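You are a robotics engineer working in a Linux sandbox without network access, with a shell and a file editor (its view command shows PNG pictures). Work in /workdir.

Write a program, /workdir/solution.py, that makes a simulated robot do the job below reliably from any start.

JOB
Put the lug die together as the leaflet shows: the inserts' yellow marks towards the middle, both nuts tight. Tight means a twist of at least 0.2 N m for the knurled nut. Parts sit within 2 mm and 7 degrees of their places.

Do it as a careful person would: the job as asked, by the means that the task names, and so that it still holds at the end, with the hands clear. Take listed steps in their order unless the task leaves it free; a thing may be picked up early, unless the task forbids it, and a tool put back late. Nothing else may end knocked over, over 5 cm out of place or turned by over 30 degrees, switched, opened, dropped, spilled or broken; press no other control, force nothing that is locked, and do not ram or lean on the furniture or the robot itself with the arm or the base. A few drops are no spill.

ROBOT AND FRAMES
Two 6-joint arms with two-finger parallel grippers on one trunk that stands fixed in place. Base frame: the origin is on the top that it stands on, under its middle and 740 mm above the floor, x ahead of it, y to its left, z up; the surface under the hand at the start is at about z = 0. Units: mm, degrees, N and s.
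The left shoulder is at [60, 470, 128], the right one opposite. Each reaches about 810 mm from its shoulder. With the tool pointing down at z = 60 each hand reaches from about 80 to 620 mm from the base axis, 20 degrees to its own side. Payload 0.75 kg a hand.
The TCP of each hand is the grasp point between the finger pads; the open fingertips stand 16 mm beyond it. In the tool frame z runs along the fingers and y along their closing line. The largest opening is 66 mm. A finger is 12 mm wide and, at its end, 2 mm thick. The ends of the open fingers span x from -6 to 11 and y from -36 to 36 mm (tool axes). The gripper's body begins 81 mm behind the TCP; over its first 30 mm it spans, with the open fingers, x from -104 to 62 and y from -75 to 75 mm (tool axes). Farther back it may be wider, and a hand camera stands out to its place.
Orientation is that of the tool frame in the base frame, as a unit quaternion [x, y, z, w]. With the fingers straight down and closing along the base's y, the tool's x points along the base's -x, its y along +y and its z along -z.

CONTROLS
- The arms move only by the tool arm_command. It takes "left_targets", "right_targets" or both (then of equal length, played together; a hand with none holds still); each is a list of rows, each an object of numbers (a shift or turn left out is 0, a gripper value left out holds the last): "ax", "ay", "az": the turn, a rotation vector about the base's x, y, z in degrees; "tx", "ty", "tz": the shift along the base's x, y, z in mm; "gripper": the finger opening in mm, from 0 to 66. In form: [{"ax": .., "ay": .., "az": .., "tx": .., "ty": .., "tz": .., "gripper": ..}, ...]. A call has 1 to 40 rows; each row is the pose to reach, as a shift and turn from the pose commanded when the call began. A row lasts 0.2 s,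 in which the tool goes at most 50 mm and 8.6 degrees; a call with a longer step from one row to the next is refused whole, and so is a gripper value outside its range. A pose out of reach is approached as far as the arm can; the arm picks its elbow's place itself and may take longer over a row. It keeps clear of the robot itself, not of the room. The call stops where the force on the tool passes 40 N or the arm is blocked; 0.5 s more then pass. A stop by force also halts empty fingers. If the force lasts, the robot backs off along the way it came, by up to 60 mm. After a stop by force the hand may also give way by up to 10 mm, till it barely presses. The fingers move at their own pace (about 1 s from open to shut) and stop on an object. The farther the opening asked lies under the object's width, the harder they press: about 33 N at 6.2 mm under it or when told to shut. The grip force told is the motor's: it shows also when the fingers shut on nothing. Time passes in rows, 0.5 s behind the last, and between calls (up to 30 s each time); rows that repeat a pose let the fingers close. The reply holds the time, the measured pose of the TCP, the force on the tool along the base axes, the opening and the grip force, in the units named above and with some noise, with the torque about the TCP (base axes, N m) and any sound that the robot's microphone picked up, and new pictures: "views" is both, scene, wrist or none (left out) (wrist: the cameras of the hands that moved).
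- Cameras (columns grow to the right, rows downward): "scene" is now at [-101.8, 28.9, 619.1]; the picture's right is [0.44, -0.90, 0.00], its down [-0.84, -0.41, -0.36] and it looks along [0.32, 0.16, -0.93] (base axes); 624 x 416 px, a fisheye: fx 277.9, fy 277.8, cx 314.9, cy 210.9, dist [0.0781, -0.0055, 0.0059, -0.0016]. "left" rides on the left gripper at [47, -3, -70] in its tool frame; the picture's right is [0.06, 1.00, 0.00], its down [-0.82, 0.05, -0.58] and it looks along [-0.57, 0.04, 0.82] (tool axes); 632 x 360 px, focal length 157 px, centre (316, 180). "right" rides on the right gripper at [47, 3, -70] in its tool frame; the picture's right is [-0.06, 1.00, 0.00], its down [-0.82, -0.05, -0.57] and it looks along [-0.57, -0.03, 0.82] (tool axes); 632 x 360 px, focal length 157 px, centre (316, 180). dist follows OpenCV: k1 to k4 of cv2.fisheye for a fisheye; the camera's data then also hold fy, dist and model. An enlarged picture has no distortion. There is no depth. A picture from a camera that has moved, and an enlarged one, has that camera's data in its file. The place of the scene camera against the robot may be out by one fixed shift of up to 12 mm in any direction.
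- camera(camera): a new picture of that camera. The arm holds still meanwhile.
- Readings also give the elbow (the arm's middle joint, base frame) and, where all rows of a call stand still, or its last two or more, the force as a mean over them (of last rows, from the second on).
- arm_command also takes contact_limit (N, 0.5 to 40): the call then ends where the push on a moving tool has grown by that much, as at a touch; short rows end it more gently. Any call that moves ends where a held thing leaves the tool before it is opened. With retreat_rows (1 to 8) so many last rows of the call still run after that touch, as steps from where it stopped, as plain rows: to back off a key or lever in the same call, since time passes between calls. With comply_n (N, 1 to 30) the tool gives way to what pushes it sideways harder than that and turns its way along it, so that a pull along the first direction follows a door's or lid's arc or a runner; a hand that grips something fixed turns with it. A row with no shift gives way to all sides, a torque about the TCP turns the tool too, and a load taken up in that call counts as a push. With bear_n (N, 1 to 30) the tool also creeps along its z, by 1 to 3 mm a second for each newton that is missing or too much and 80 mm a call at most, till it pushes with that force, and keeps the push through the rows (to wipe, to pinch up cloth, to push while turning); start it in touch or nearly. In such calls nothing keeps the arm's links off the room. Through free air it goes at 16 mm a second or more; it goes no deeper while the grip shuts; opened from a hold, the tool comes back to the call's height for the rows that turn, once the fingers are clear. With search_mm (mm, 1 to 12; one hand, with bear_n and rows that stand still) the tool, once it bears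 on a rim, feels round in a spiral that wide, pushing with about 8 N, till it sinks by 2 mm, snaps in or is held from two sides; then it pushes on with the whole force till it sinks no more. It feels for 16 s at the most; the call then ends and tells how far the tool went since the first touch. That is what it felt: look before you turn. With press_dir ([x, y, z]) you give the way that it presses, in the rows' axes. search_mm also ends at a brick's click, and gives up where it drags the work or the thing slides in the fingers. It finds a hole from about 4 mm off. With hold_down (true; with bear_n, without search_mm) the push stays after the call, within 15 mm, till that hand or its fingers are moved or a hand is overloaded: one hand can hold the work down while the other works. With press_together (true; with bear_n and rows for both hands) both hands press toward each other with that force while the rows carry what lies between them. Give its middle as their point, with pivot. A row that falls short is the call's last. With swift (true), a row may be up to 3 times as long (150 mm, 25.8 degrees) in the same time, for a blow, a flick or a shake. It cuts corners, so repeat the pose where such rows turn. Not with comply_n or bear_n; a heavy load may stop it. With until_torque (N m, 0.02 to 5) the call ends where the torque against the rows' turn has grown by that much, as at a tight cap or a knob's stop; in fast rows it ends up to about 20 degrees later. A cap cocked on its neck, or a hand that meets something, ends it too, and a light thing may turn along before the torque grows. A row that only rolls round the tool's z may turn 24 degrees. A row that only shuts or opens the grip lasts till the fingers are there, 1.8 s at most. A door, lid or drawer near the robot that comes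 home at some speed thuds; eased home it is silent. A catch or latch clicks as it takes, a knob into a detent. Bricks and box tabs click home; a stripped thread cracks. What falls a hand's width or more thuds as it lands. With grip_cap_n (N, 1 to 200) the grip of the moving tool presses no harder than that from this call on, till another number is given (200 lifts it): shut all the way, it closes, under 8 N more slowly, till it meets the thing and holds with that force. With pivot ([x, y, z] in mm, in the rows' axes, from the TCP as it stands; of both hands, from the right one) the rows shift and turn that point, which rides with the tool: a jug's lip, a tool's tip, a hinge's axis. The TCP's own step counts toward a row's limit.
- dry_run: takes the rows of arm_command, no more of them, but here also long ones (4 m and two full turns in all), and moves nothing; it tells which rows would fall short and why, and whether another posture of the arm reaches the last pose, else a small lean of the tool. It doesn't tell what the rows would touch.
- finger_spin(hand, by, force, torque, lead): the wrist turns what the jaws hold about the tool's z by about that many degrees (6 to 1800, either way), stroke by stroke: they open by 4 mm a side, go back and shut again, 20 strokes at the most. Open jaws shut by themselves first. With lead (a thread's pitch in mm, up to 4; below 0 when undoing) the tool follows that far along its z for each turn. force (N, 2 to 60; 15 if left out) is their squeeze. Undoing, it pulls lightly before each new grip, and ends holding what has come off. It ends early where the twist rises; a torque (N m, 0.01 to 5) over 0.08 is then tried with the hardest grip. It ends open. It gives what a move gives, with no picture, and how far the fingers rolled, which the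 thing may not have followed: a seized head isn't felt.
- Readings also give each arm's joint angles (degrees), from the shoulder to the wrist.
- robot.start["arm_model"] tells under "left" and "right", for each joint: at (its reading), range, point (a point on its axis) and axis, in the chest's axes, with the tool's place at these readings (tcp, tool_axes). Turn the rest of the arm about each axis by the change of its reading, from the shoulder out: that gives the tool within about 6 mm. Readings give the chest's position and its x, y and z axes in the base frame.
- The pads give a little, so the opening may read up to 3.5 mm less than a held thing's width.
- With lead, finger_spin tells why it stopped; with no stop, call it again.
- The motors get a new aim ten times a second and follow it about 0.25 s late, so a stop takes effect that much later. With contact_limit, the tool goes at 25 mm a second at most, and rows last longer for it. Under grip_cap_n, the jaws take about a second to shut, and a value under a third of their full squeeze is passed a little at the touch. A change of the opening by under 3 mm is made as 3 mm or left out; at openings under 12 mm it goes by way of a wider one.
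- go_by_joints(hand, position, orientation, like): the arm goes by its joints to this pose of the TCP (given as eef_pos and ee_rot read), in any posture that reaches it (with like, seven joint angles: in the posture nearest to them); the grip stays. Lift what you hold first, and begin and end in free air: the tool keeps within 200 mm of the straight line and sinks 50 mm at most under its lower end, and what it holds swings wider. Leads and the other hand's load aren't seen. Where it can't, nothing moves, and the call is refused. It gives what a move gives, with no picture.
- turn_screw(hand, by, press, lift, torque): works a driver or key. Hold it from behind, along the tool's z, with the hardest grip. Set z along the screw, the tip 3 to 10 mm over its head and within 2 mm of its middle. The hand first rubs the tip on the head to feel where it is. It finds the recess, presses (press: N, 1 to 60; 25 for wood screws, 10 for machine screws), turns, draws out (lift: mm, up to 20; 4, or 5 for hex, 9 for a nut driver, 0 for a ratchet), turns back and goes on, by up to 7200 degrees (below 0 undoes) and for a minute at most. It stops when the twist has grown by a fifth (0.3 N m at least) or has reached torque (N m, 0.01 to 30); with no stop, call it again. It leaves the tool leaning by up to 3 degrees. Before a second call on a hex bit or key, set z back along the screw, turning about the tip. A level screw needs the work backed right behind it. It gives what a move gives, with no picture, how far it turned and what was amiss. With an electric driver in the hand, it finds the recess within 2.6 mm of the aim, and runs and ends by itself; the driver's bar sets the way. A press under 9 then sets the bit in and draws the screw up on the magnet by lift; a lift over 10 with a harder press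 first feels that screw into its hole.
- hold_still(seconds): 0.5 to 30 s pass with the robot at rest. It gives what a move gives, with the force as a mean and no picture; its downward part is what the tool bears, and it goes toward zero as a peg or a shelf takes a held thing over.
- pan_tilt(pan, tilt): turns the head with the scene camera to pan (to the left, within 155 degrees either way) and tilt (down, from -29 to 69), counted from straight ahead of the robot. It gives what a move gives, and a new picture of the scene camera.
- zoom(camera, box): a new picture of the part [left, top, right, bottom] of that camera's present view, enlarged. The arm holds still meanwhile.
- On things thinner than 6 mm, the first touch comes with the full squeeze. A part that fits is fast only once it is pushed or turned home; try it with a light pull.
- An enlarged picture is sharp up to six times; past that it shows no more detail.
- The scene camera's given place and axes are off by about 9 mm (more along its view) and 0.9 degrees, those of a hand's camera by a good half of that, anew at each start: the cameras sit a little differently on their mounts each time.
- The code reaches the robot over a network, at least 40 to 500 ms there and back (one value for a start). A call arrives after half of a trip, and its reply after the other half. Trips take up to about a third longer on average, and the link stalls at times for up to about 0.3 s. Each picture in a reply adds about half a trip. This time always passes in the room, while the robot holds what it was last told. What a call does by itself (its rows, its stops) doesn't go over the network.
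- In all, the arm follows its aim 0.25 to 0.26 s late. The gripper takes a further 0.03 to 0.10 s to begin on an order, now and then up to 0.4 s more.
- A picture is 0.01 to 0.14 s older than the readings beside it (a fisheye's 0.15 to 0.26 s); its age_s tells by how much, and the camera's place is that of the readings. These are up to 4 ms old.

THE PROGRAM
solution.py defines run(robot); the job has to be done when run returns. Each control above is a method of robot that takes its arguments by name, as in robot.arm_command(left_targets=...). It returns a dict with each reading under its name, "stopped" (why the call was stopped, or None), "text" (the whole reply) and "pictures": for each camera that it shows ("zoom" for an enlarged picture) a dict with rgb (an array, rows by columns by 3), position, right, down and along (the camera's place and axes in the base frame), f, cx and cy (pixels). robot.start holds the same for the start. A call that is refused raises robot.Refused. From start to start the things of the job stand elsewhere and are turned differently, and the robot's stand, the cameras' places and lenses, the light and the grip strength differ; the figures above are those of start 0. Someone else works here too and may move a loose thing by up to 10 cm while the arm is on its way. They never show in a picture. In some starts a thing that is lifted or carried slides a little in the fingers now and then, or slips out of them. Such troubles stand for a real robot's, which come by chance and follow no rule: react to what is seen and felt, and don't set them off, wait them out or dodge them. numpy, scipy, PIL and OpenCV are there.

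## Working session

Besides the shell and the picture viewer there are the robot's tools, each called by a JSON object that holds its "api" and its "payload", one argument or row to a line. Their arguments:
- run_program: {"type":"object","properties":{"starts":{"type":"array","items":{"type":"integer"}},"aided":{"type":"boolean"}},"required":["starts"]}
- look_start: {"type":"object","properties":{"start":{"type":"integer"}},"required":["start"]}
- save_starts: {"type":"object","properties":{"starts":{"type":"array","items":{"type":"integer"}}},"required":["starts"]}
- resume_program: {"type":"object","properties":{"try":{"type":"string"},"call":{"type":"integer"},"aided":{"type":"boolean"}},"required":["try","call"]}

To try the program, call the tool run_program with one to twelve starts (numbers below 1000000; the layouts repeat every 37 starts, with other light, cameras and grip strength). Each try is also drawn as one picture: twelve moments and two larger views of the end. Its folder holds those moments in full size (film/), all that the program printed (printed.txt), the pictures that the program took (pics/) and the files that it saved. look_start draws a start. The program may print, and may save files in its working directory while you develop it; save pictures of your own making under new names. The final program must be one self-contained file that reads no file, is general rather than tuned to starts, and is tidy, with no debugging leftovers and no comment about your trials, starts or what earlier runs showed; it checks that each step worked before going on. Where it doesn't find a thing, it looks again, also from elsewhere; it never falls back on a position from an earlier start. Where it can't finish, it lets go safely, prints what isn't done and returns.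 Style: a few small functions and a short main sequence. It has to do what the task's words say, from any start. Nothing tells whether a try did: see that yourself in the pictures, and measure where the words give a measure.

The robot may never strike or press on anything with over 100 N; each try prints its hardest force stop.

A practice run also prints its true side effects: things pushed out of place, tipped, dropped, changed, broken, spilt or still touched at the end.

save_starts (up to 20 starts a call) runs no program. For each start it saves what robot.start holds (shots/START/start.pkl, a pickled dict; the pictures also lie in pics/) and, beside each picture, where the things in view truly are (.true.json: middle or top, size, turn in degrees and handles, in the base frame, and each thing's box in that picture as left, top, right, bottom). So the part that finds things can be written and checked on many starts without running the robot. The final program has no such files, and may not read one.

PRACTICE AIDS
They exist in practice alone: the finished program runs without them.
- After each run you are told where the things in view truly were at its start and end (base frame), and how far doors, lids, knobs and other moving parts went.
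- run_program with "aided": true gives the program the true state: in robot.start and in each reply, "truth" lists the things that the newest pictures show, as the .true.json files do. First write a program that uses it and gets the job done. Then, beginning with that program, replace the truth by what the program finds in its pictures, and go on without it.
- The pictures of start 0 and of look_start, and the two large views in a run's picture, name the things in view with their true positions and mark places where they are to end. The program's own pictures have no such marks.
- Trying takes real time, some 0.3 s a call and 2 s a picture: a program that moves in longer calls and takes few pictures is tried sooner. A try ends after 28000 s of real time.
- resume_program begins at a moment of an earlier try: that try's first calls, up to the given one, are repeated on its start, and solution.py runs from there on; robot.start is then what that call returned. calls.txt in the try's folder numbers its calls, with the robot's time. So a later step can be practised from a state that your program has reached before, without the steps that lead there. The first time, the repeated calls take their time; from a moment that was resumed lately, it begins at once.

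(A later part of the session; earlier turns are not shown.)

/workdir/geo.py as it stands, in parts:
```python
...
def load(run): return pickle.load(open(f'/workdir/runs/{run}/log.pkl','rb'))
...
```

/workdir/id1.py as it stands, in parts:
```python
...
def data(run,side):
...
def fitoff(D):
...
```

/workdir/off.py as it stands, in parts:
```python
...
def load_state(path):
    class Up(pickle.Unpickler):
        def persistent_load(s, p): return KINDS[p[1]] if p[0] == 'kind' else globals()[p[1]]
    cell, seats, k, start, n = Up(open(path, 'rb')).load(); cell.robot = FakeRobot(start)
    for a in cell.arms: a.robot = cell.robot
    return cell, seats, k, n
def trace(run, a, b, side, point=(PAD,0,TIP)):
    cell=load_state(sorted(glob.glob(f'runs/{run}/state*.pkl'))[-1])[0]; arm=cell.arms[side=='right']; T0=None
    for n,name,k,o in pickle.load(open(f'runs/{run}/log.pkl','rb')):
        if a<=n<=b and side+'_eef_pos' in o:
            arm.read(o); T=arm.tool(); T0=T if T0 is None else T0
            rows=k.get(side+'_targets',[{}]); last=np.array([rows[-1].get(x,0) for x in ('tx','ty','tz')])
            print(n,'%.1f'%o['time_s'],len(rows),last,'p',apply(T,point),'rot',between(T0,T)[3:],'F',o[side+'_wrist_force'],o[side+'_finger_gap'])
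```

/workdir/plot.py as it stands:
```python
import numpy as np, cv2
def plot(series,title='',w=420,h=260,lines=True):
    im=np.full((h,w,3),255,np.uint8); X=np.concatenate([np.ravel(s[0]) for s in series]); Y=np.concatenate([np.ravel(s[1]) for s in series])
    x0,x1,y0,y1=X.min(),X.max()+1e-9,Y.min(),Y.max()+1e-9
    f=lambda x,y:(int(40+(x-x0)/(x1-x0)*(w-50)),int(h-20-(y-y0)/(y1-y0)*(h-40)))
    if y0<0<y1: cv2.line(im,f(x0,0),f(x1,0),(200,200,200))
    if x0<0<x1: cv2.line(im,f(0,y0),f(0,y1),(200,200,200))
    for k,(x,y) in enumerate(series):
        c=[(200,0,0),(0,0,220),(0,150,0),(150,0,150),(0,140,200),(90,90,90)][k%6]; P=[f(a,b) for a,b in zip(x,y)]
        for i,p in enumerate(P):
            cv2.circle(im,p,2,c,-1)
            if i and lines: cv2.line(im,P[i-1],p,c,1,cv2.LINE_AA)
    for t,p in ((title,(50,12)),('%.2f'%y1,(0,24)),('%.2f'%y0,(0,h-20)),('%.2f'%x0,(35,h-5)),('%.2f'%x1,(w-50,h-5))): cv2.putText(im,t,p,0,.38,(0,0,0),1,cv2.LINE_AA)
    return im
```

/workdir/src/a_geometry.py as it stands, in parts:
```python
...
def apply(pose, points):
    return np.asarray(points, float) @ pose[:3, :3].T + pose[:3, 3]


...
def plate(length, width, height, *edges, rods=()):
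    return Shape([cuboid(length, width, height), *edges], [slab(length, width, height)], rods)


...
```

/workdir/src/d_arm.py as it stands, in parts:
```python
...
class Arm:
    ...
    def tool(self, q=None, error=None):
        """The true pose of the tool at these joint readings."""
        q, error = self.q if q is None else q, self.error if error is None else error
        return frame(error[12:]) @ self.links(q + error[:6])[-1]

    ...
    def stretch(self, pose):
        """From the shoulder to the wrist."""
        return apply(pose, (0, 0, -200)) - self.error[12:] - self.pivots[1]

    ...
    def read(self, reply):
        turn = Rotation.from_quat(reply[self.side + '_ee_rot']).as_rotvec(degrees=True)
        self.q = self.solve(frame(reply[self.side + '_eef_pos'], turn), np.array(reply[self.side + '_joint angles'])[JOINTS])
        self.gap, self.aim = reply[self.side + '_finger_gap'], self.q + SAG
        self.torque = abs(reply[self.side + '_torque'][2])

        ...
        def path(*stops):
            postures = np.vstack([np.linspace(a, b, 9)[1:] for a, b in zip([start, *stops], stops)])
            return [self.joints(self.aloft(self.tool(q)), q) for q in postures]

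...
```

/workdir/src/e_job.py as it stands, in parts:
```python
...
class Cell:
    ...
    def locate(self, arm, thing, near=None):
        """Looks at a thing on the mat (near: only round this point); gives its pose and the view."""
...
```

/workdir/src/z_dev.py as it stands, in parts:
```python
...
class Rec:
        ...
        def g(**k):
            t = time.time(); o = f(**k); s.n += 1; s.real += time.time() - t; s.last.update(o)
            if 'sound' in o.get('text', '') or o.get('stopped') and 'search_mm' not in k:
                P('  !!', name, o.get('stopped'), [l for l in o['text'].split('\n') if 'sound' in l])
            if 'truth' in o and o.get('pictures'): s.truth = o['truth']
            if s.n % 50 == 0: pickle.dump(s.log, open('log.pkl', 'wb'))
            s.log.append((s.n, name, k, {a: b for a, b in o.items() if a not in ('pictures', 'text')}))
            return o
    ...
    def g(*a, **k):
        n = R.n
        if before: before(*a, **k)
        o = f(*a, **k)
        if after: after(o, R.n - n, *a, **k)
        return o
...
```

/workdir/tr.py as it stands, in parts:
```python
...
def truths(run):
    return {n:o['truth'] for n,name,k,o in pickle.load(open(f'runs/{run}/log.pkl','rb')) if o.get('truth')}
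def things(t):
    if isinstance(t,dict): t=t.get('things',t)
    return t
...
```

View /workdir/v/a.png

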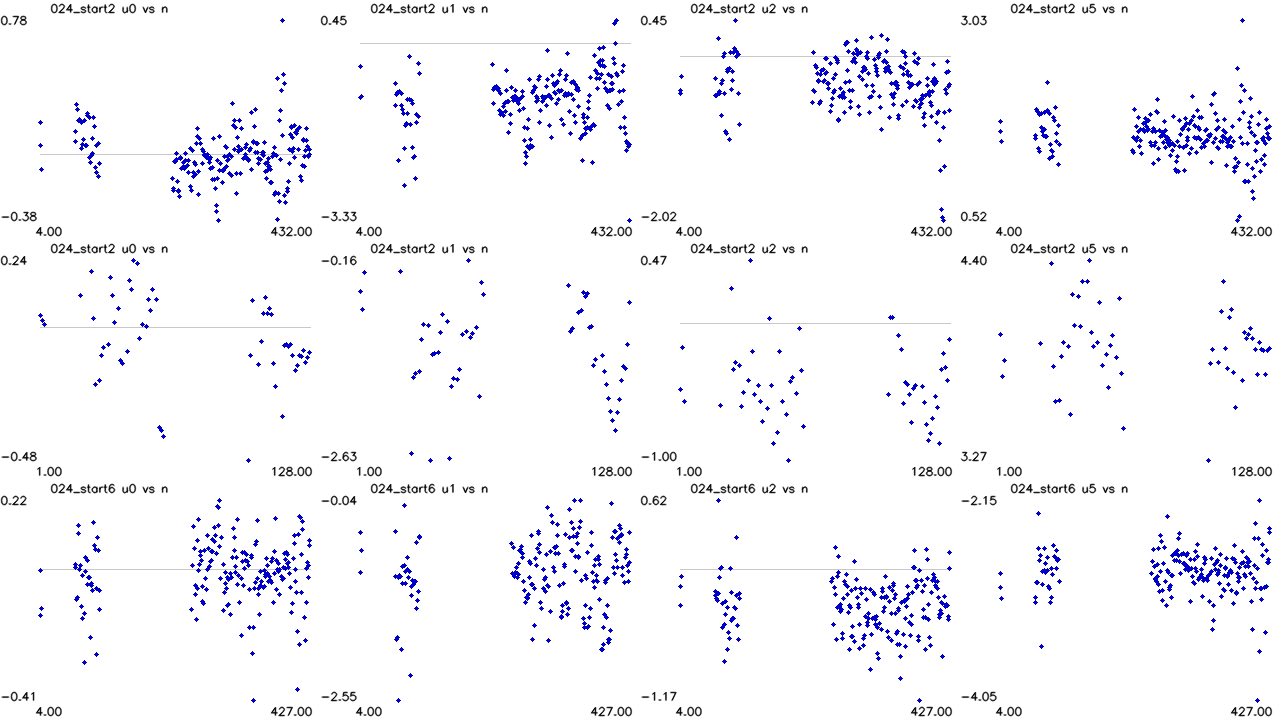

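```bash
cd /workdir && cat > id2.py <<'E'
from id1 import *
ims=[]
for run,side in (('024_start2','right'),('024_start6','right'),('024_start12','right'),('024_start10','right')):
    D=[d for d in data(run,side) if d['seg']==0 and d['st']<585]; x,v,tau,co,r=fitoff(D)
    D=[d for d in D if d['rows']==3 and np.abs(d['ul']-d['u']).max()>.02 and d['gap']<45]
    ul=np.array([d['ul']+d['Ji']@x for d in D]); dq=np.array([d['q']-d['q0'] for d in D]); g=np.array([d['g'] for d in D]); ask=ul+dq
    ask[:,5]-=np.median(ul[:,5])
    row=[]
    for j in (0,1,2,4):
        m=np.abs(dq[:,j])<(1,1.5,1.5,0,1.5)[j]; far=np.abs(g[:,1])>.42
        row.append(plot([(ask[m&far,j],dq[m&far,j]),(ask[m&~far,j],dq[m&~far,j])],f'{run[4:]} dq{j} vs lead-q0',lines=False,w=320,h=240))
    ims.append(np.hstack(row))
cv2.imwrite('v/a.png',np.vstack(ims))
E
python3 id2.py
```

```text
Traceback (most recent call last):
  File "/workdir/id2.py", line 7, in <module>
    ask[:,5]-=np.median(ul[:,5])
    ~~~^^^^^
IndexError: too many indices for array: array is 1-dimensional, but 2 were indexed
```

View /workdir/v/a.png

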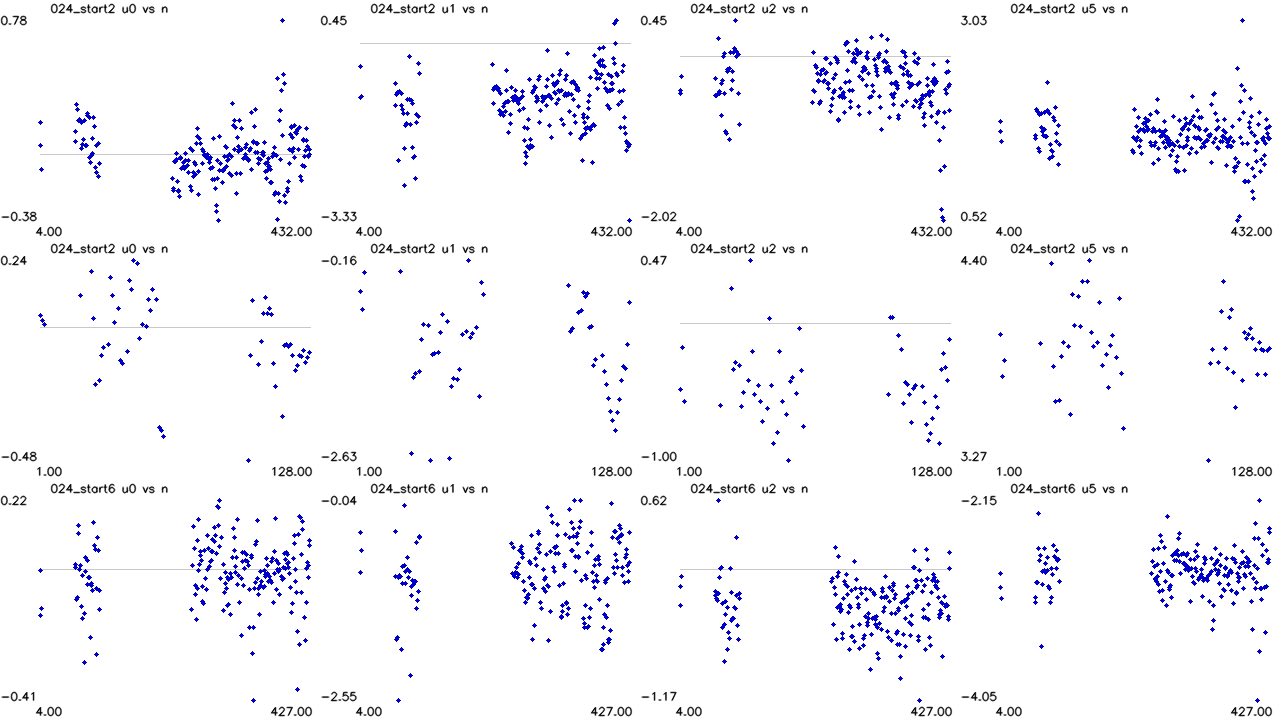

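```bash
cd /workdir && cat > id2.py <<'E'
from id1 import *
def best(run,side):
    A=[d for d in data(run,side) if d['st']<585]; out=[]
    for sg in set(d['seg'] for d in A):
        D=[d for d in A if d['seg']==sg]
        if len(D)<60: continue
        x,v,tau,co,r=fitoff(D)
        for d in D: d['ul']=d['ul']+d['Ji']@x; d['u']=d['u']+d['Ji']@x
        out.append(D)
    return max(out,key=len)
if __name__=='__main__':
  ims=[]
  for run,side in (('024_start2','right'),('024_start6','right'),('024_start9','right')):
    D=[d for d in best(run,side) if d['rows']==3 and np.abs(d['ul']-d['u']).max()>.02 and d['gap']<45]
    ul=np.array([d['ul'] for d in D]); dq=np.array([d['q']-d['q0'] for d in D]); g=np.array([d['g'] for d in D]); ask=ul+dq
    row=[]
    for j in (0,1,2,4):
        m=np.abs(dq[:,j])<(1,1.5,1.5,0,1.5)[j]; far=np.abs(g[:,1])>.42
        row.append(plot([(ask[m&far,j],dq[m&far,j]),(ask[m&~far,j],dq[m&~far,j])],f'{run[4:]} dq{j} vs lead-q0',lines=False,w=320,h=260))
    ims.append(np.hstack(row))
  cv2.imwrite('v/b.png',np.vstack(ims))
E
python3 id2.py; python3 - <<'E'
import re,glob,numpy as np
for s in (0,1,2,3,5,6,7,8,9,10,12,19):
    M=[(int(m[1]),np.array(m[2].split(),float)) for m in re.finditer(r'settle 0.45 in (\d+) \[(.*)\]',open(f'/workdir/runs/024_start{s}/dev.txt').read())]
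    e=np.array([m[1] for m in M]); print(s,len(M),'calls %.1f'%np.mean([m[0] for m in M]),'xy rms %.2f'%np.sqrt((e[:,:2]**2).sum(1).mean()),'z rms %.2f'%np.sqrt((e[:,2]**2).mean()))
E
```

```text
0 22 calls 5.0 xy rms 0.58 z rms 0.76
1 7 calls 5.3 xy rms 0.93 z rms 4.83
2 9 calls 5.0 xy rms 0.76 z rms 1.05
3 13 calls 4.8 xy rms 0.77 z rms 1.68
5 18 calls 5.1 xy rms 1.07 z rms 2.41
6 9 calls 4.1 xy rms 0.69 z rms 1.11
7 10 calls 5.2 xy rms 0.92 z rms 0.97
8 11 calls 4.6 xy rms 3.93 z rms 4.05
9 19 calls 4.5 xy rms 0.82 z rms 0.69
10 9 calls 5.1 xy rms 1.02 z rms 0.80
12 9 calls 4.8 xy rms 0.65 z rms 1.14
19 7 calls 4.9 xy rms 0.87 z rms 0.41
```

View /workdir/v/b.png

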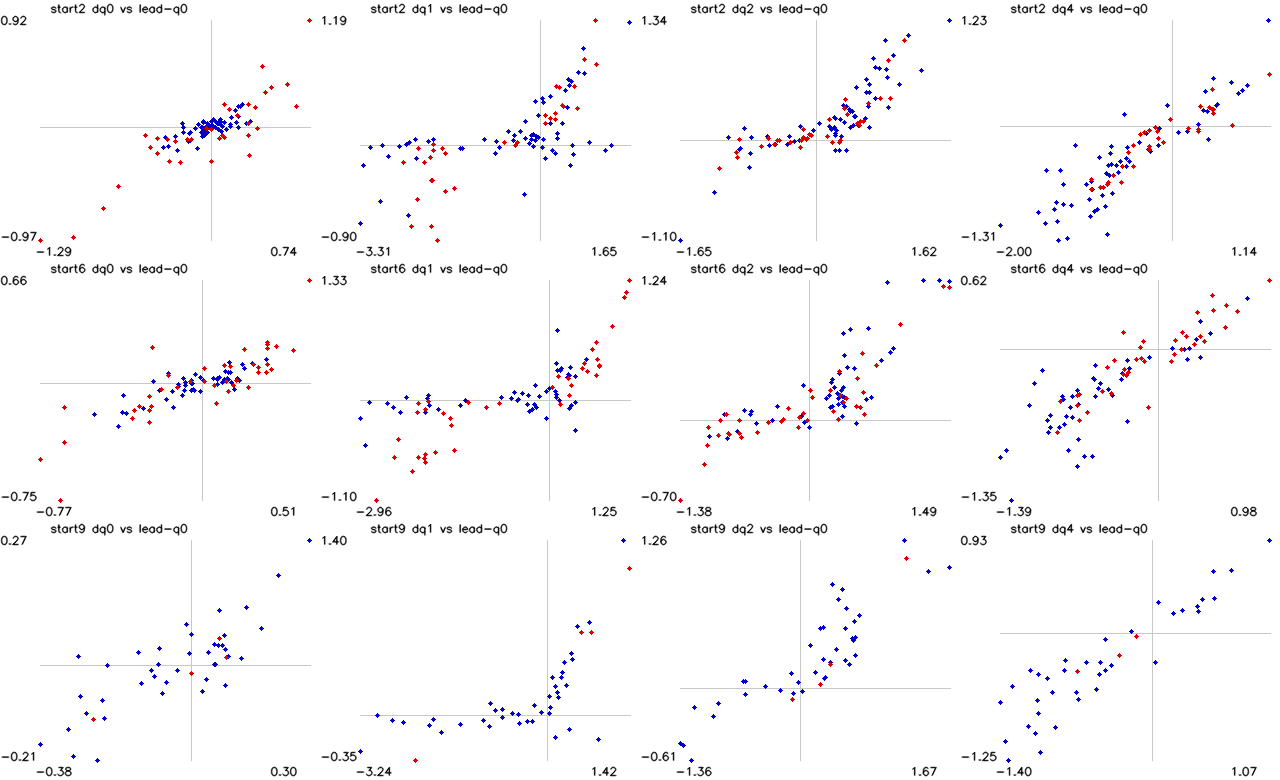

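```bash
cd /workdir
step(){ awk "/STEP $2 /{p=1} /STEP $(($2+1)) /{p=0} p" runs/$1/dev.txt | grep -v "SURVEY\|settle\|locate" | cut -c1-${3:-100}; }; step 024_start0 9 | sed -n '12,34p'; step 024_start0 9 | tail -14; python3 - <<'E'
from tr import *
T=truths('024_start0')
for n in (417,420,441,461,483):
    for m in sorted(T):
        if m>=n: print(m,[(t['name'][-8:],t['centre'],t['yaw'],t['tilt']) for t in things(T[m]) if t['name'] in('holder plate','ejector pin','die base','ejector plate')]); break
E
ls runs/024_start0/fits | grep -v pkl | sed -n '/^04[2-9]/p' | tr '\n' ' '
```

```text
[477]   feel 18.85 [-0.7  -0.22 18.85 -0.33 -0.81 -0.05] 986.8  ['ch: [-1.2, 0.2, 0.2]']
[482]   hold 117 met 0.44 best 0.95 SLID [ 0.65 -0.03  0.1  -0.03 -6.22  0.07] gap 53.8
[496]   sink 18.66 in 6 [-0.09  0.18 18.66  1.25 -0.38  0.35] F [-1.1, -5.9, 5.1]
[497]   feel 18.52 [-0.07 -0.22 18.52  0.57 -0.27  0.72] 1034.9  [': [-0.2, -0.3, -0.3]']
[502]   hold 119 met 0.43 best 0.95 SLID [ 1.92 -0.01 -0.4  -0.02 -6.75 -0.35] gap 53.8
[512]   sink 18.74 in 6 [-0.13  0.42 18.74  0.99 -0.28  0.19] F [-1.2, -5.4, 9.9]
[513]   feel 20.01 [-1.38  0.17 20.01 -1.06 -1.39  0.17] 1076.9  ['ch: [-1.4, 0.7, 1.0]']
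[514] TROUBLE fill Trouble the holder plate does not go in
[514] RECOVER
[515]   grip 0 -> 53.8
[532] PUT holder plate [ 0.  0. 51.] turn 0
[536]   hold 121 met 0.38 best 0.92 SLID [ 0.42 -0.02 -0.27 -0.01 -7.34  0.12] gap 53.8
[550]   sink 18.70 in 6 [-0.41 -0.09 18.7   1.31 -0.61  0.34] F [0.3, 0.5, 7.3]
[551]   feel 18.77 [-0.44  0.24 18.77  1.52 -0.69 -0.22] 1152.2  ['uch: [0.0, 0.4, 0.2]']
[556]   hold 123 met 0.91 best 0.92  [ 0.51  0.03  0.32  0.05 -2.69  0.11] gap 53.8
[571]   sink 18.90 in 7 [-0.29  0.29 18.9   1.58 -0.65  0.45] F [1.0, 7.4, 12.7]
[572]   feel 19.65 [-1.05  0.98 19.65  1.17 -1.09  0.09] 1201.4  ['ch: [-0.6, 0.9, 0.7]']
[577]   hold 125 met 0.52 best 0.90 SLID [-0.66 -0.01 -2.09 -0.05 -5.48 -0.32] gap 53.8
[590]   sink 28.95 in 5 [ 1.   -0.12 28.95  1.04 -0.57 -0.22] F [0.7, 1.6, 7.5]
[591]   feel 19.00 [-0.44  0.1  19.    3.44 -0.69  1.17] 1242.5  it sank and bears again, or is held
[593]   sink 18.76 in 2 [ 0.1   0.03 18.76  0.2  -0.29  0.1 ] F [0.7, 6.0, 11.1]
[594]   feel 21.54 [ 0.34  2.03 21.54  1.5   0.35 -0.59] 1262.6  ['uch: [0.3, 1.3, 2.8]']
[599]   hold 127 met 0.82 best 0.89  [-0.03  0.   -0.31  0.01 -3.05  0.02] gap 53.8
    cell.attempt(*steps[k])
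    ~~~~~~~~~~~~^^^^^^^^^^^
  File "solution.py", line 1110, in attempt
    return step(*details)
  File "solution.py", line 1287, in g
    try: return f(*a)
                ~^^^^
  File "solution.py", line 1045, in fill
    arm = next((arm for arm in self.arms if arm.load), None) or self.fetch(seat.name, pose, rise)
                                                                ~~~~~~~~~~^^^^^^^^^^^^^^^^^^^^^^^
  File "solution.py", line 1034, in fetch
    raise Trouble(f'no {name} is in sight')
<run_path>.Trouble: no holder plate is in sight

417 [('die base', [222.0, -64.0, 43.0], 106.0, 0), ('or plate', [222.0, -64.0, 23.0], 106.0, 0), ('ctor pin', [202.0, -46.0, 47.0], -89.0, 12), ('ctor pin', [227.0, -39.0, 47.0], -179.0, 12), ('ctor pin', [217.0, -92.0, 47.0], -15.0, 0), ('ctor pin', [241.0, -86.0, 47.0], -84.0, 0), ('er plate', [402.0, -91.0, 7.0], 112.0, 0)]
420 [('die base', [222.0, -64.0, 43.0], 106.0, 0), ('or plate', [222.0, -64.0, 23.0], 106.0, 0), ('ctor pin', [202.0, -46.0, 47.0], -89.0, 12), ('ctor pin', [227.0, -39.0, 47.0], -179.0, 12), ('ctor pin', [217.0, -92.0, 47.0], -15.0, 0), ('ctor pin', [241.0, -86.0, 47.0], -84.0, 0), ('er plate', [402.0, -91.0, 7.0], 112.0, 0)]
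441 [('die base', [222.0, -64.0, 43.0], 106.0, 0), ('or plate', [222.0, -64.0, 23.0], 106.0, 0), ('ctor pin', [202.0, -46.0, 47.0], -89.0, 12), ('ctor pin', [227.0, -39.0, 47.0], -179.0, 12), ('ctor pin', [241.0, -86.0, 47.0], -84.0, 0), ('er plate', [164.0, -79.0, 113.0], 106.0, 1)]
461 [('die base', [221.0, -64.0, 43.0], 106.0, 0), ('or plate', [221.0, -64.0, 23.0], 105.0, 0), ('ctor pin', [200.0, -47.0, 47.0], -88.0, 14), ('ctor pin', [226.0, -40.0, 47.0], -179.0, 13), ('ctor pin', [241.0, -86.0, 47.0], -84.0, 0), ('er plate', [165.0, -81.0, 113.0], 107.0, 2)]
483 [('die base', [221.0, -64.0, 43.0], 106.0, 0), ('or plate', [221.0, -64.0, 23.0], 105.0, 0), ('ctor pin', [199.0, -47.0, 46.0], -88.0, 16), ('ctor pin', [224.0, -40.0, 46.0], -180.0, 15), ('ctor pin', [216.0, -93.0, 47.0], -15.0, 0), ('ctor pin', [240.0, -86.0, 47.0], -84.0, 0), ('er plate', [163.0, -80.0, 114.0], 106.0, 7)]
0421.png 0421_110_locate.jpg 0421_111_locate_guest.jpg 0425.png 0425_112_locate.jpg 0441.png 0441_113_hold.jpg 0442.png 0442_114_locate.jpg 0461.png 0461_115_hold.jpg 0462.png 0462_116_locate.jpg 0482.png 0482_117_hold.jpg 0483.png 0483_118_locate.jpg 
```

```bash
cd /workdir && step(){ awk "/STEP $2 /{p=1} /STEP $(($2+1)) /{p=0} p" runs/$1/dev.txt | grep -v "SURVEY\|settle 1\|locate" | cut -c1-${3:-110}; }; step 024_start8 2 | head -24;  step 024_start19 1 | head -8; python3 - <<'E'
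from tr import *
def tell(run,ns,names):
  T=truths(run)
  for n in ns:
    for m in sorted(T):
        if m>=n: print(m,[(t['name'][-8:],t['centre'],t['yaw'],t['tilt']) for t in things(T[m]) if t['name'] in names]); break
tell('024_start8',(197,234),('ejector plate','die base'))
tell('024_start8',(506,549),('ejector pin','return spring','holder plate'))
tell('024_start19',(150,157),('spacer rail',))
trace('024_start8',193,197,'left'); trace('024_start8',230,234,'left'); trace('024_start19',152,156,'left')
E
grep -c SLID runs/024*/dev.txt | tr '\n' ' '; grep SLID runs/024_start{1,2,3,5,6,7,8,9,10,12,19}/dev.txt | cut -c10-130
```

```text
[179] ===== STEP 2 ejector plate real 412 robot 375 sim 362.6
[179] PICK left ejector plate [265.06 311.57  37.14] lean 0 q [ 37.  -1. 137.  -1.  46.  72.]
[193]   settle 0.7 in 3 [-0.3   0.34 -0.22  0.09  0.   -0.12]
[194]   grip 0 -> 49.7
[195] PUT ejector plate [ 0.  0. 17.] turn 180
[196]   !! arm_command stopped in row 4 (left hand): the held thing left the tool; the commanded pose is now t
[196] TROUBLE fill Trouble the left arm was stopped: stopped in row 4 (left hand): the held thing left the too
[196] RECOVER
[197]   grip 0 -> 0.0
[198]   grip 10.0 -> 10.0
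[215] PICK left ejector plate [262.22 314.39  36.87] lean 0 q [ 37.  -2. 138.  -1.  46.  72.]
[230]   settle 0.7 in 2 [ 0.12 -0.57  0.78 -0.09 -0.12  0.04]
[231]   grip 0 -> 49.7
[232] PUT ejector plate [ 0.  0. 17.] turn 180
[233]   !! arm_command stopped in row 6 (left hand): the held thing left the tool; the commanded pose is now t
[233] TROUBLE fill Trouble the left arm was stopped: stopped in row 6 (left hand): the held thing left the too
[233] RECOVER
[234]   grip 0 -> 0.0
[235]   grip 10.0 -> 10.0
[252] PICK left ejector plate [261.38 314.88  39.01] lean 0 q [ 37.  -2. 138.  -1.  45.  74.]
[261]   settle 0.7 in 2 [ 0.17  0.23 -0.36  0.08  0.05  0.23]
[262]   grip 0 -> 49.7
[263] PUT ejector plate [ 0.  0. 17.] turn 180
[268]   hold 112 met 0.97 best 0.97  [ 0.15 -0.24  0.23 -0.03 -0.33 -0.12] gap 49.7
[137] ===== STEP 1 rail real 275 robot 250 sim 248.9
[137] PICK left rail [313.09 181.45 -44.55] lean 0 q [ 49.  15. 109.   0.  55.   6.]
[153]   settle 0.7 in 4 [ 0.11 -0.19  0.1  -0.11 -0.04  0.02]
[154]   grip 0 -> 55.8
[155]   !! arm_command stopped in row 5 (left hand): the held thing left the tool; the commanded pose is now t
[155] TROUBLE fill Trouble the left arm was stopped: stopped in row 5 (left hand): the held thing left the too
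[155] RECOVER
[156]   grip 0 -> 0.0
197 [('die base', [117.0, -27.0, 43.0], -82.0, 0), ('or plate', [264.0, 312.0, 5.0], -143.0, 0)]
234 [('die base', [117.0, -27.0, 43.0], -82.0, 0), ('or plate', [263.0, 313.0, 5.0], -141.0, 0)]
506 [('ctor pin', [133.0, -51.0, 47.0], -127.0, 0), ('ctor pin', [108.0, -55.0, 47.0], -36.0, 0), ('n spring', [123.0, -67.0, 40.0], -135.0, 0), ('er plate', [268.0, -44.0, 7.0], 85.0, 0)]
549 [('ctor pin', [133.0, -52.0, 47.0], -127.0, 0), ('ctor pin', [100.0, -3.0, 47.0], -111.0, 0), ('ctor pin', [108.0, -55.0, 47.0], -36.0, 0), ('n spring', [92.0, 10.0, 34.0], -173.0, 90), ('n spring', [122.0, -67.0, 40.0], -135.0, 0), ('er plate', [116.0, -27.0, 69.0], 98.0, 4)]
150 [('cer rail', [8.0, -98.0, 35.0], -90.0, 0), ('cer rail', [312.0, 182.0, 17.0], 136.0, 0)]
157 [('cer rail', [8.0, -98.0, 35.0], -90.0, 0), ('cer rail', [309.0, 185.0, 17.0], 136.0, 0)]
193 386.1 3 [-0.84 -0.53  0.3 ] p [268.56 309.94   2.55] rot [0. 0. 0.] F [-2.5, 0.6, -0.1] 59.9
194 387.8 3 [0. 0. 0.] p [268.44 309.93   2.65] rot [-0.03  0.11  0.14] F [-2.7, 2.1, -0.3] 49.7
195 389.6 5 [-0.63  0.78 32.69] p [265.5  312.41  31.26] rot [ 0.48  0.59 -0.09] F [3.1, -2.6, -5.3] 49.7
196 391.5 8 [-1.56  1.85 85.29] p [265.33 310.94  84.29] rot [-0.    0.4   0.09] F [-1.6, -0.7, 2.4] 0.0
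197 392.8 3 [0. 0. 0.] p [265.34 311.04  84.19] rot [-0.    0.4   0.09] F [-1.4, 0.4, 0.9] 0.0
230 434.2 3 [-0.24  1.33 -1.4 ] p [266.3  311.8    3.56] rot [0. 0. 0.] F [-2.0, 2.2, 0.3] 59.5
231 435.7 3 [0. 0. 0.] p [266.29 311.99   3.56] rot [-0.03  0.11 -0.  ] F [-2.6, 0.9, 0.4] 49.7
232 437.4 5 [-0.52  0.99 32.59] p [265.23 313.36  30.99] rot [ 0.31  0.76 -0.34] F [-1.7, 0.6, -6.7] 49.7
233 439.7 8 [-1.58  1.87 86.45] p [263.26 314.01 108.8 ] rot [ 0.07  0.09 -0.24] F [1.2, -1.1, 1.1] 0.0
234 441.0 3 [0. 0. 0.] p [263.26 314.11 108.7 ] rot [ 0.07  0.09 -0.24] F [1.3, -1.3, 1.4] 0.0
152 276.6 3 [-0.5   0.84 -0.44] p [316.38 182.26  14.92] rot [0. 0. 0.] F [-1.7, 2.7, -1.6] 66.0
153 277.8 3 [-0.71 -0.55 -0.01] p [315.73 181.5   15.  ] rot [-0.21  0.09  0.11] F [-1.4, 1.0, -0.7] 66.0
154 279.2 3 [0. 0. 0.] p [315.53 181.3   15.  ] rot [-0.21  0.09  0.25] F [1.6, -1.8, 2.7] 55.8
155 281.1 5 [-1.08  0.65 42.07] p [313.16 183.4   52.79] rot [0.23 0.51 0.15] F [-1.2, 0.3, 0.0] 0.0
156 282.3 3 [0. 0. 0.] p [313.16 183.4   52.79] rot [0.23 0.51 0.15] F [-0.6, -0.1, -0.6] 0.0
runs/024_start0/dev.txt:8 runs/024_start1/dev.txt:0 runs/024_start10/dev.txt:0 runs/024_start12/dev.txt:0 runs/024_start19/dev.txt:1 runs/024_start2/dev.txt:0 runs/024_start3/dev.txt:0 runs/024_start5/dev.txt:2 runs/024_start6/dev.txt:0 runs/024_start7/dev.txt:3 runs/024_start8/dev.txt:1 runs/024_start9/dev.txt:3 start5/dev.txt:[503]   hold 89 met 0.34 best 0.49 SLID [-0.69  0.03  4.35  0.01  3.2  -0.01] gap 10.4
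start5/dev.txt:[620]   hold 107 met 0.55 best 0.80 SLID [  4.79  -0.38   0.44  -0.41 -10.18  -0.01] gap 10.4
start7/dev.txt:[148]   hold 62 met 0.36 best 0.92 SLID [ 0.38  0.06 -4.44  0.07 -0.13 -0.3 ] gap 55.9
start7/dev.txt:[277]   hold 81 met 0.36 best 0.65 SLID [ 5.91 -0.15  0.82 -0.18 -9.69 -0.02] gap 2.6
start7/dev.txt:[402]   hold 108 met 0.79 best 0.91 SLID [ 0.97  0.22 -1.99  0.19 -0.65 -0.  ] gap 11.3
start8/dev.txt:[395]   hold 139 met 0.57 best 0.71 SLID [ 1.47  0.04  1.39  0.07 -2.8   0.  ] gap 2.7
start9/dev.txt:[381]   hold 128 met 0.45 best 0.84 SLID [ 0.89 -0.25  4.15 -0.2  -0.81  0.  ] gap 11.1
start9/dev.txt:[651]   hold 178 met 0.33 best 0.92 SLID [-0.52 -0.15  3.12 -0.01 -3.14 -0.  ] gap 16.8
start9/dev.txt:[680]   hold 184 met 0.73 best 0.96 SLID [-0.65 -0.08  1.9  -0.   -2.75 -0.  ] gap 16.7
start19/dev.txt:[331]   hold 79 met 0.75 best 0.90 SLID [-0.16  0.23  4.8   0.19  1.54 -0.01] gap 2.5
```

```bash
cd /workdir && step(){ awk "/STEP $2 /{p=1} /STEP $(($2+1)) /{p=0} p" runs/$1/dev.txt | grep -v "SURVEY\|settle 1\|locate " | cut -c1-${3:-110}; }; step 024_start8 7; step 024_start8 8 | tail -9;  step 024_start5 7 | head -16; python3 tr.py "spring" 024_start{0,2,3,5,6,7,8,9,10,12} | sed 's/np.float64//g; s/spring//' | cut -c1-70;  step 024_start9 19 170| head -4;  awk "/STEP 19 /{p=1} p" runs/024_start9/dev.txt | grep "fit" | head -3; grep -A8 "Traceback\|line" runs/024_start19/dev.txt | grep "line" | head
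```

```text
[408] ===== STEP 7 spring real 903 robot 852 sim 744.0
[408] PICK left spring [  36.74 -140.52  -90.  ] lean 15 q [92. 49. 52. -2. 65.  1.]
[427]   settle 0.7 in 4 [ 0.36  0.9  -0.14  0.21  0.19  0.1 ]
[428]   grip 0 -> 10.9
[429] PUT spring [40.5  0.  27. ] turn 0
[435]   hold 145 met 0.85 best 0.85  [-0.29 -0.2   0.18  0.1   0.04 -0.  ] gap 10.9
[443]   settle 0.45 in 6 [-4.62  9.53  2.96  0.46 -1.64  3.92]
[451]   sink 7.36 in 8 [-1.34 -2.55  7.36 -2.14 -2.12  3.86] F [3.0, -11.4, 20.7]
[452]   feel 5.63 [-1.6  -0.99  5.63 -1.65 -2.23  3.68] 832.6 it sank and bears again, or is held from two sid
[457]   hold 147 met 0.56 best 0.69  [-0.35 -0.22 -0.07 -0.07 -0.1  -0.  ] gap 10.4
[465]   settle 0.45 in 6 [-6.86  0.99 12.57  1.42 -1.72  3.52]
[472]   sink 9.19 in 7 [-7.25 -3.34  9.19  0.51 -1.71  3.62] F [1.7, -12.3, 15.7]
[473]   feel -10.30 [-14.67  -7.55 -10.3    0.83  -1.32   3.3 ] 859.5 it sank and bears again, or is held from
[475]   grip 22.0 -> 21.8
[476] CHECK
[477]   fit 150 locate_guest met 0.34 n 63 f 452 [0.33 0.16 0.22 0.13 0.03 0.  ]
[489]   grip 0 -> 10.7
[490] PUT spring [-40.5   0.   27. ] turn 180
[494]   hold 152 met 0.92 best 0.95  [ 0.56 -0.18 -0.01  0.05  0.16 -0.  ] gap 10.7
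[497]   settle 0.45 in 1 [ 0.07 -0.35 -0.71 -0.   -0.05 -0.02]
[502]   sink 8.89 in 5 [ 0.03  0.02  8.89 -0.49 -0.09 -0.04] F [-0.2, 8.2, -0.4]
[503]   feel 0.08 [-0.47  0.23  0.08 -1.75 -0.49  0.59] 930.2  ['h: [-0.3, 0.9, -1.5]']
[505]   grip 22.0 -> 21.6
[506] CHECK
[507]   fit 155 locate_guest met 0.79 n 71 f 445 [ 0.23 -0.15  0.29 -0.1  -0.07 -0.  ]
[351] ===== STEP 7 spring real 753 robot 707 sim 627.3
[351] PICK left spring [330.05  58.9  -60.  ] lean 15 q [56. 25. 95.  0. 46. -6.]
[365]   settle 0.7 in 4 [-1.24  0.1  -1.28  0.14  0.33 -0.22]
[366]   grip 0 -> 10.6
[367] PUT spring [40.5  0.  27. ] turn 0
[372]   hold 79 met 0.79 best 0.79  [ 0.54 -0.25  0.17 -0.04  0.13 -0.  ] gap 10.6
[380]   settle 0.45 in 6 [ 2.14 -0.34  6.25 -0.49 -0.45 -0.04]
[382]   !! arm_command stopped in row 3 (left hand): the force on the tool passed its limit at 42 N (the readi
[382] TROUBLE fill Trouble the left arm was stopped: stopped in row 3 (left hand): the force on the tool passe
[382] RECOVER
[383]   grip 0 -> 10.6
[400] PUT spring [40.5  0.  27. ] turn 0
[404]   hold 81 met 0.79 best 0.81  [-0.05  0.08  0.22  0.15  0.3  -0.  ] gap 10.6
[412]   settle 0.45 in 6 [ 2.37  1.16  2.22 -0.2  -0.27  0.07]
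[419]   sink 5.08 in 7 [-0.02 -3.79  5.08 -1.08 -0.13 -0.09] F [2.2, -9.3, 12.7]
[420]   feel 5.09 [ 0.38 -3.86  5.09 -0.57  0.79 -1.21] 743.7 it sank and bears again, or is held from two sid
start0 7  2 3 [((0.8), 48.0, 5)] met 0.37 n 95 f 377 [ 0.03 -0.12  0.0
start0 8  1 0 [((0.9), 40.0, 0), ((1.1), 40.0, 0)] met 0.93 n 19 f 335
start2 7  1 0 [((0.5), 40.0, 0)] met 0.00 n 0 f 303 [-0.  0. -0.  0.  
start2 8  1 0 [((0.5), 40.0, 0), ((0.5), 40.0, 0)] met 0.97 n 29 f 321
start3 7  1 1 [((0.8), 40.0, 0)] met 0.89 n 19 f 348 [ 0.26  0.19 -0.1
start3 8  1 1 [((0.6), 40.0, 0), ((0.6), 40.0, 0)] met 1.00 n 14 f 292
start5 7  9 10 [((0.6), 48.0, 5)] met 0.41 n 92 f 387 [-0.13  0.19 -0.
start5 8  2 3 [((0.6), 40.0, 0), ((0.5), 40.0, 0)] met 0.92 n 48 f 389
start6 7  1 0 [((0.7), 40.0, 0)] met 0.61 n 95 f 509 [-0.12 -0.47  0.4
start6 8  1 1 [((0.7), 40.0, 0)] met 0.82 n 34 f 353 [ 0.31  0.73  0.2
start7 7  1 0 [((0.8), 40.0, 0)] met 0.88 n 17 f 369 [-0.14  0.11  0.0
start7 8  1 2 [((0.8), 40.0, 0), ((0.8), 40.0, 0)] met 0.95 n 19 f 310
start8 7  2 2 [] met 0.34 n 63 f 452 [0.33 0.16 0.22 0.13 0.03 0.  ]
start8 8  1 1 [((0.4), 40.0, 0)] met 0.79 n 71 f 445 [ 0.23 -0.15  0.2
start9 7  1 0 [((0.2), 40.0, 0)] met 0.56 n 95 f 598 [-0.69 -0.54  0.7
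start9 8  1 0 [((0.2), 40.0, 0), ((0.2), 40.0, 0)] met 0.83 n 35 f 304
start10 7  1 0 [((0.8), 40.0, 0)] met 0.53 n 95 f 491 [ 0.07 -0.41  0.
start10 8  1 0 [((0.6), 40.0, 0), ((0.8), 40.0, 0)] met 0.76 n 28 f 35
start12 7  1 0 [((0.7), 40.0, 0)] met 0.57 n 95 f 486 [-0.04 -0.21  0.
start12 8  1 0 [((0.7), 40.0, 0), ((0.7), 40.0, 0)] met 0.81 n 31 f 36
[733] ===== STEP 19 nut real 2044 robot 1987 sim 1321.7
[733] PICK right nut [ 521.81 -313.17  -60.01] lean 0 q [18. 34. 79.  1. 68. 74.]
[739] TROUBLE fill Trouble the nut is not where it was
[739] RECOVER
[738]   fit 193 locate met 0.21 n 103 f 910 [ 5.57 -0.99  0.36  0.   -0.   -0.  ]
[739]   fit 194 locate met 0.31 n 103 f 545 [ 5.85 -1.79  0.25 -0.01 -0.01 -0.  ]
[761]   fit 195 locate met 0.27 n 103 f 910 [ 5.2   0.53 -0.36 -0.02 -0.02  0.  ]
  File "solution.py", line 970, in viewpoint
  File "solution.py", line 597, in joints
  File "solution.py", line 576, in solve
```

```bash
cd /workdir && python3 - <<'E'
from tr import *
T=truths('024_start9'); print([(t['name'],t['centre'],t['tilt']) for t in things(T[739])])
a=[cv2.imread(f) for f in (glob.glob('runs/024_start9/fits/0739*jpg')[0],'runs/024_start8/pics/'+sorted(os.listdir('runs/024_start8/pics'))[0].replace('.json','.png'),)]
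f=sorted(glob.glob('runs/024_start8/film/*')); print([os.path.basename(x) for x in f])
b=cv2.imread(glob.glob('runs/024_start8/fits/0436*locate.jpg')[0])
cv2.imwrite('v/a.png',np.hstack([a[0],b]))
for run,n,side in (('024_start8',443,'left'),('024_start5',380,'left'),('024_start1',267,'right')):
    cell=load_state(f'runs/{run}/state03.pkl')[0]; arm=cell.arms[side=='right']
    o=[x for x in pickle.load(open(f'runs/{run}/log.pkl','rb')) if x[0]==n][0][3]; arm.read(o); T=arm.tool()
    print(run,arm.q,'stretch',norm(arm.stretch(T)),'wrist',apply(T,(0,0,-200)),'elbow',o[side+'_elbow'],'tcp',T[:3,3],'x axis',T[:3,0])
E
```

```text
[('die base', [214.0, 0.0, 43.0], 0), ('spacer rail', [206.0, 62.0, 35.0], 0), ('spacer rail', [221.0, -63.0, 35.0], 0), ('ejector plate', [213.0, 0.0, 23.0], 0), ('ejector pin', [197.0, 25.0, 47.0], 0), ('ejector pin', [223.0, 28.0, 47.0], 0), ('ejector pin', [203.0, -28.0, 47.0], 1), ('ejector pin', [229.0, -25.0, 47.0], 1), ('return spring', [209.0, 40.0, 40.0], 0), ('return spring', [219.0, -40.0, 40.0], 0), ('holder plate', [213.0, 0.0, 59.0], 0), ('runner block', [213.0, -2.0, 67.0], 0), ('cavity insert', [216.0, -27.0, 67.0], 0), ('cavity insert', [210.0, 27.0, 67.0], 0), ('core pin', [212.0, -28.0, 75.0], 0), ('sprue cone', [213.0, -2.0, 80.0], 0)]
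['00_0s.png', '01_41s.png', '02_81s.png', '03_145s.png', '04_212s.png', '05_302s.png', '06_404s.png', '07_543s.png', '08_710s.png', '09_878s.png', '10_1031s.png', '11_1047s.png']
024_start8 [  84.27   32.78   70.86   -1.28   92.4  -175.32] stretch 526.379399428146 wrist [110.74 -29.76 279.56] elbow [81.1, 258.1, 348.0] tcp [106.17  21.68  86.34] x axis [ 0.21 -0.94 -0.26]
024_start5 [ 75.56  33.7   68.49  -5.79  92.09 161.78] stretch 531.3340314976697 wrist [187.17 -21.17 282.13] elbow [114.1, 261.0, 344.0] tcp [191.54  27.43  88.17] x axis [-0.05 -0.97 -0.24]
024_start1 [65.42 55.51 31.72  1.53 93.53 92.42] stretch 596.1112736461023 wrist [298.65  61.04 259.75] elbow [176.9, -215.0, 249.1] tcp [296.97  59.02  59.77] x axis [-0.89  0.45  0.  ]
```

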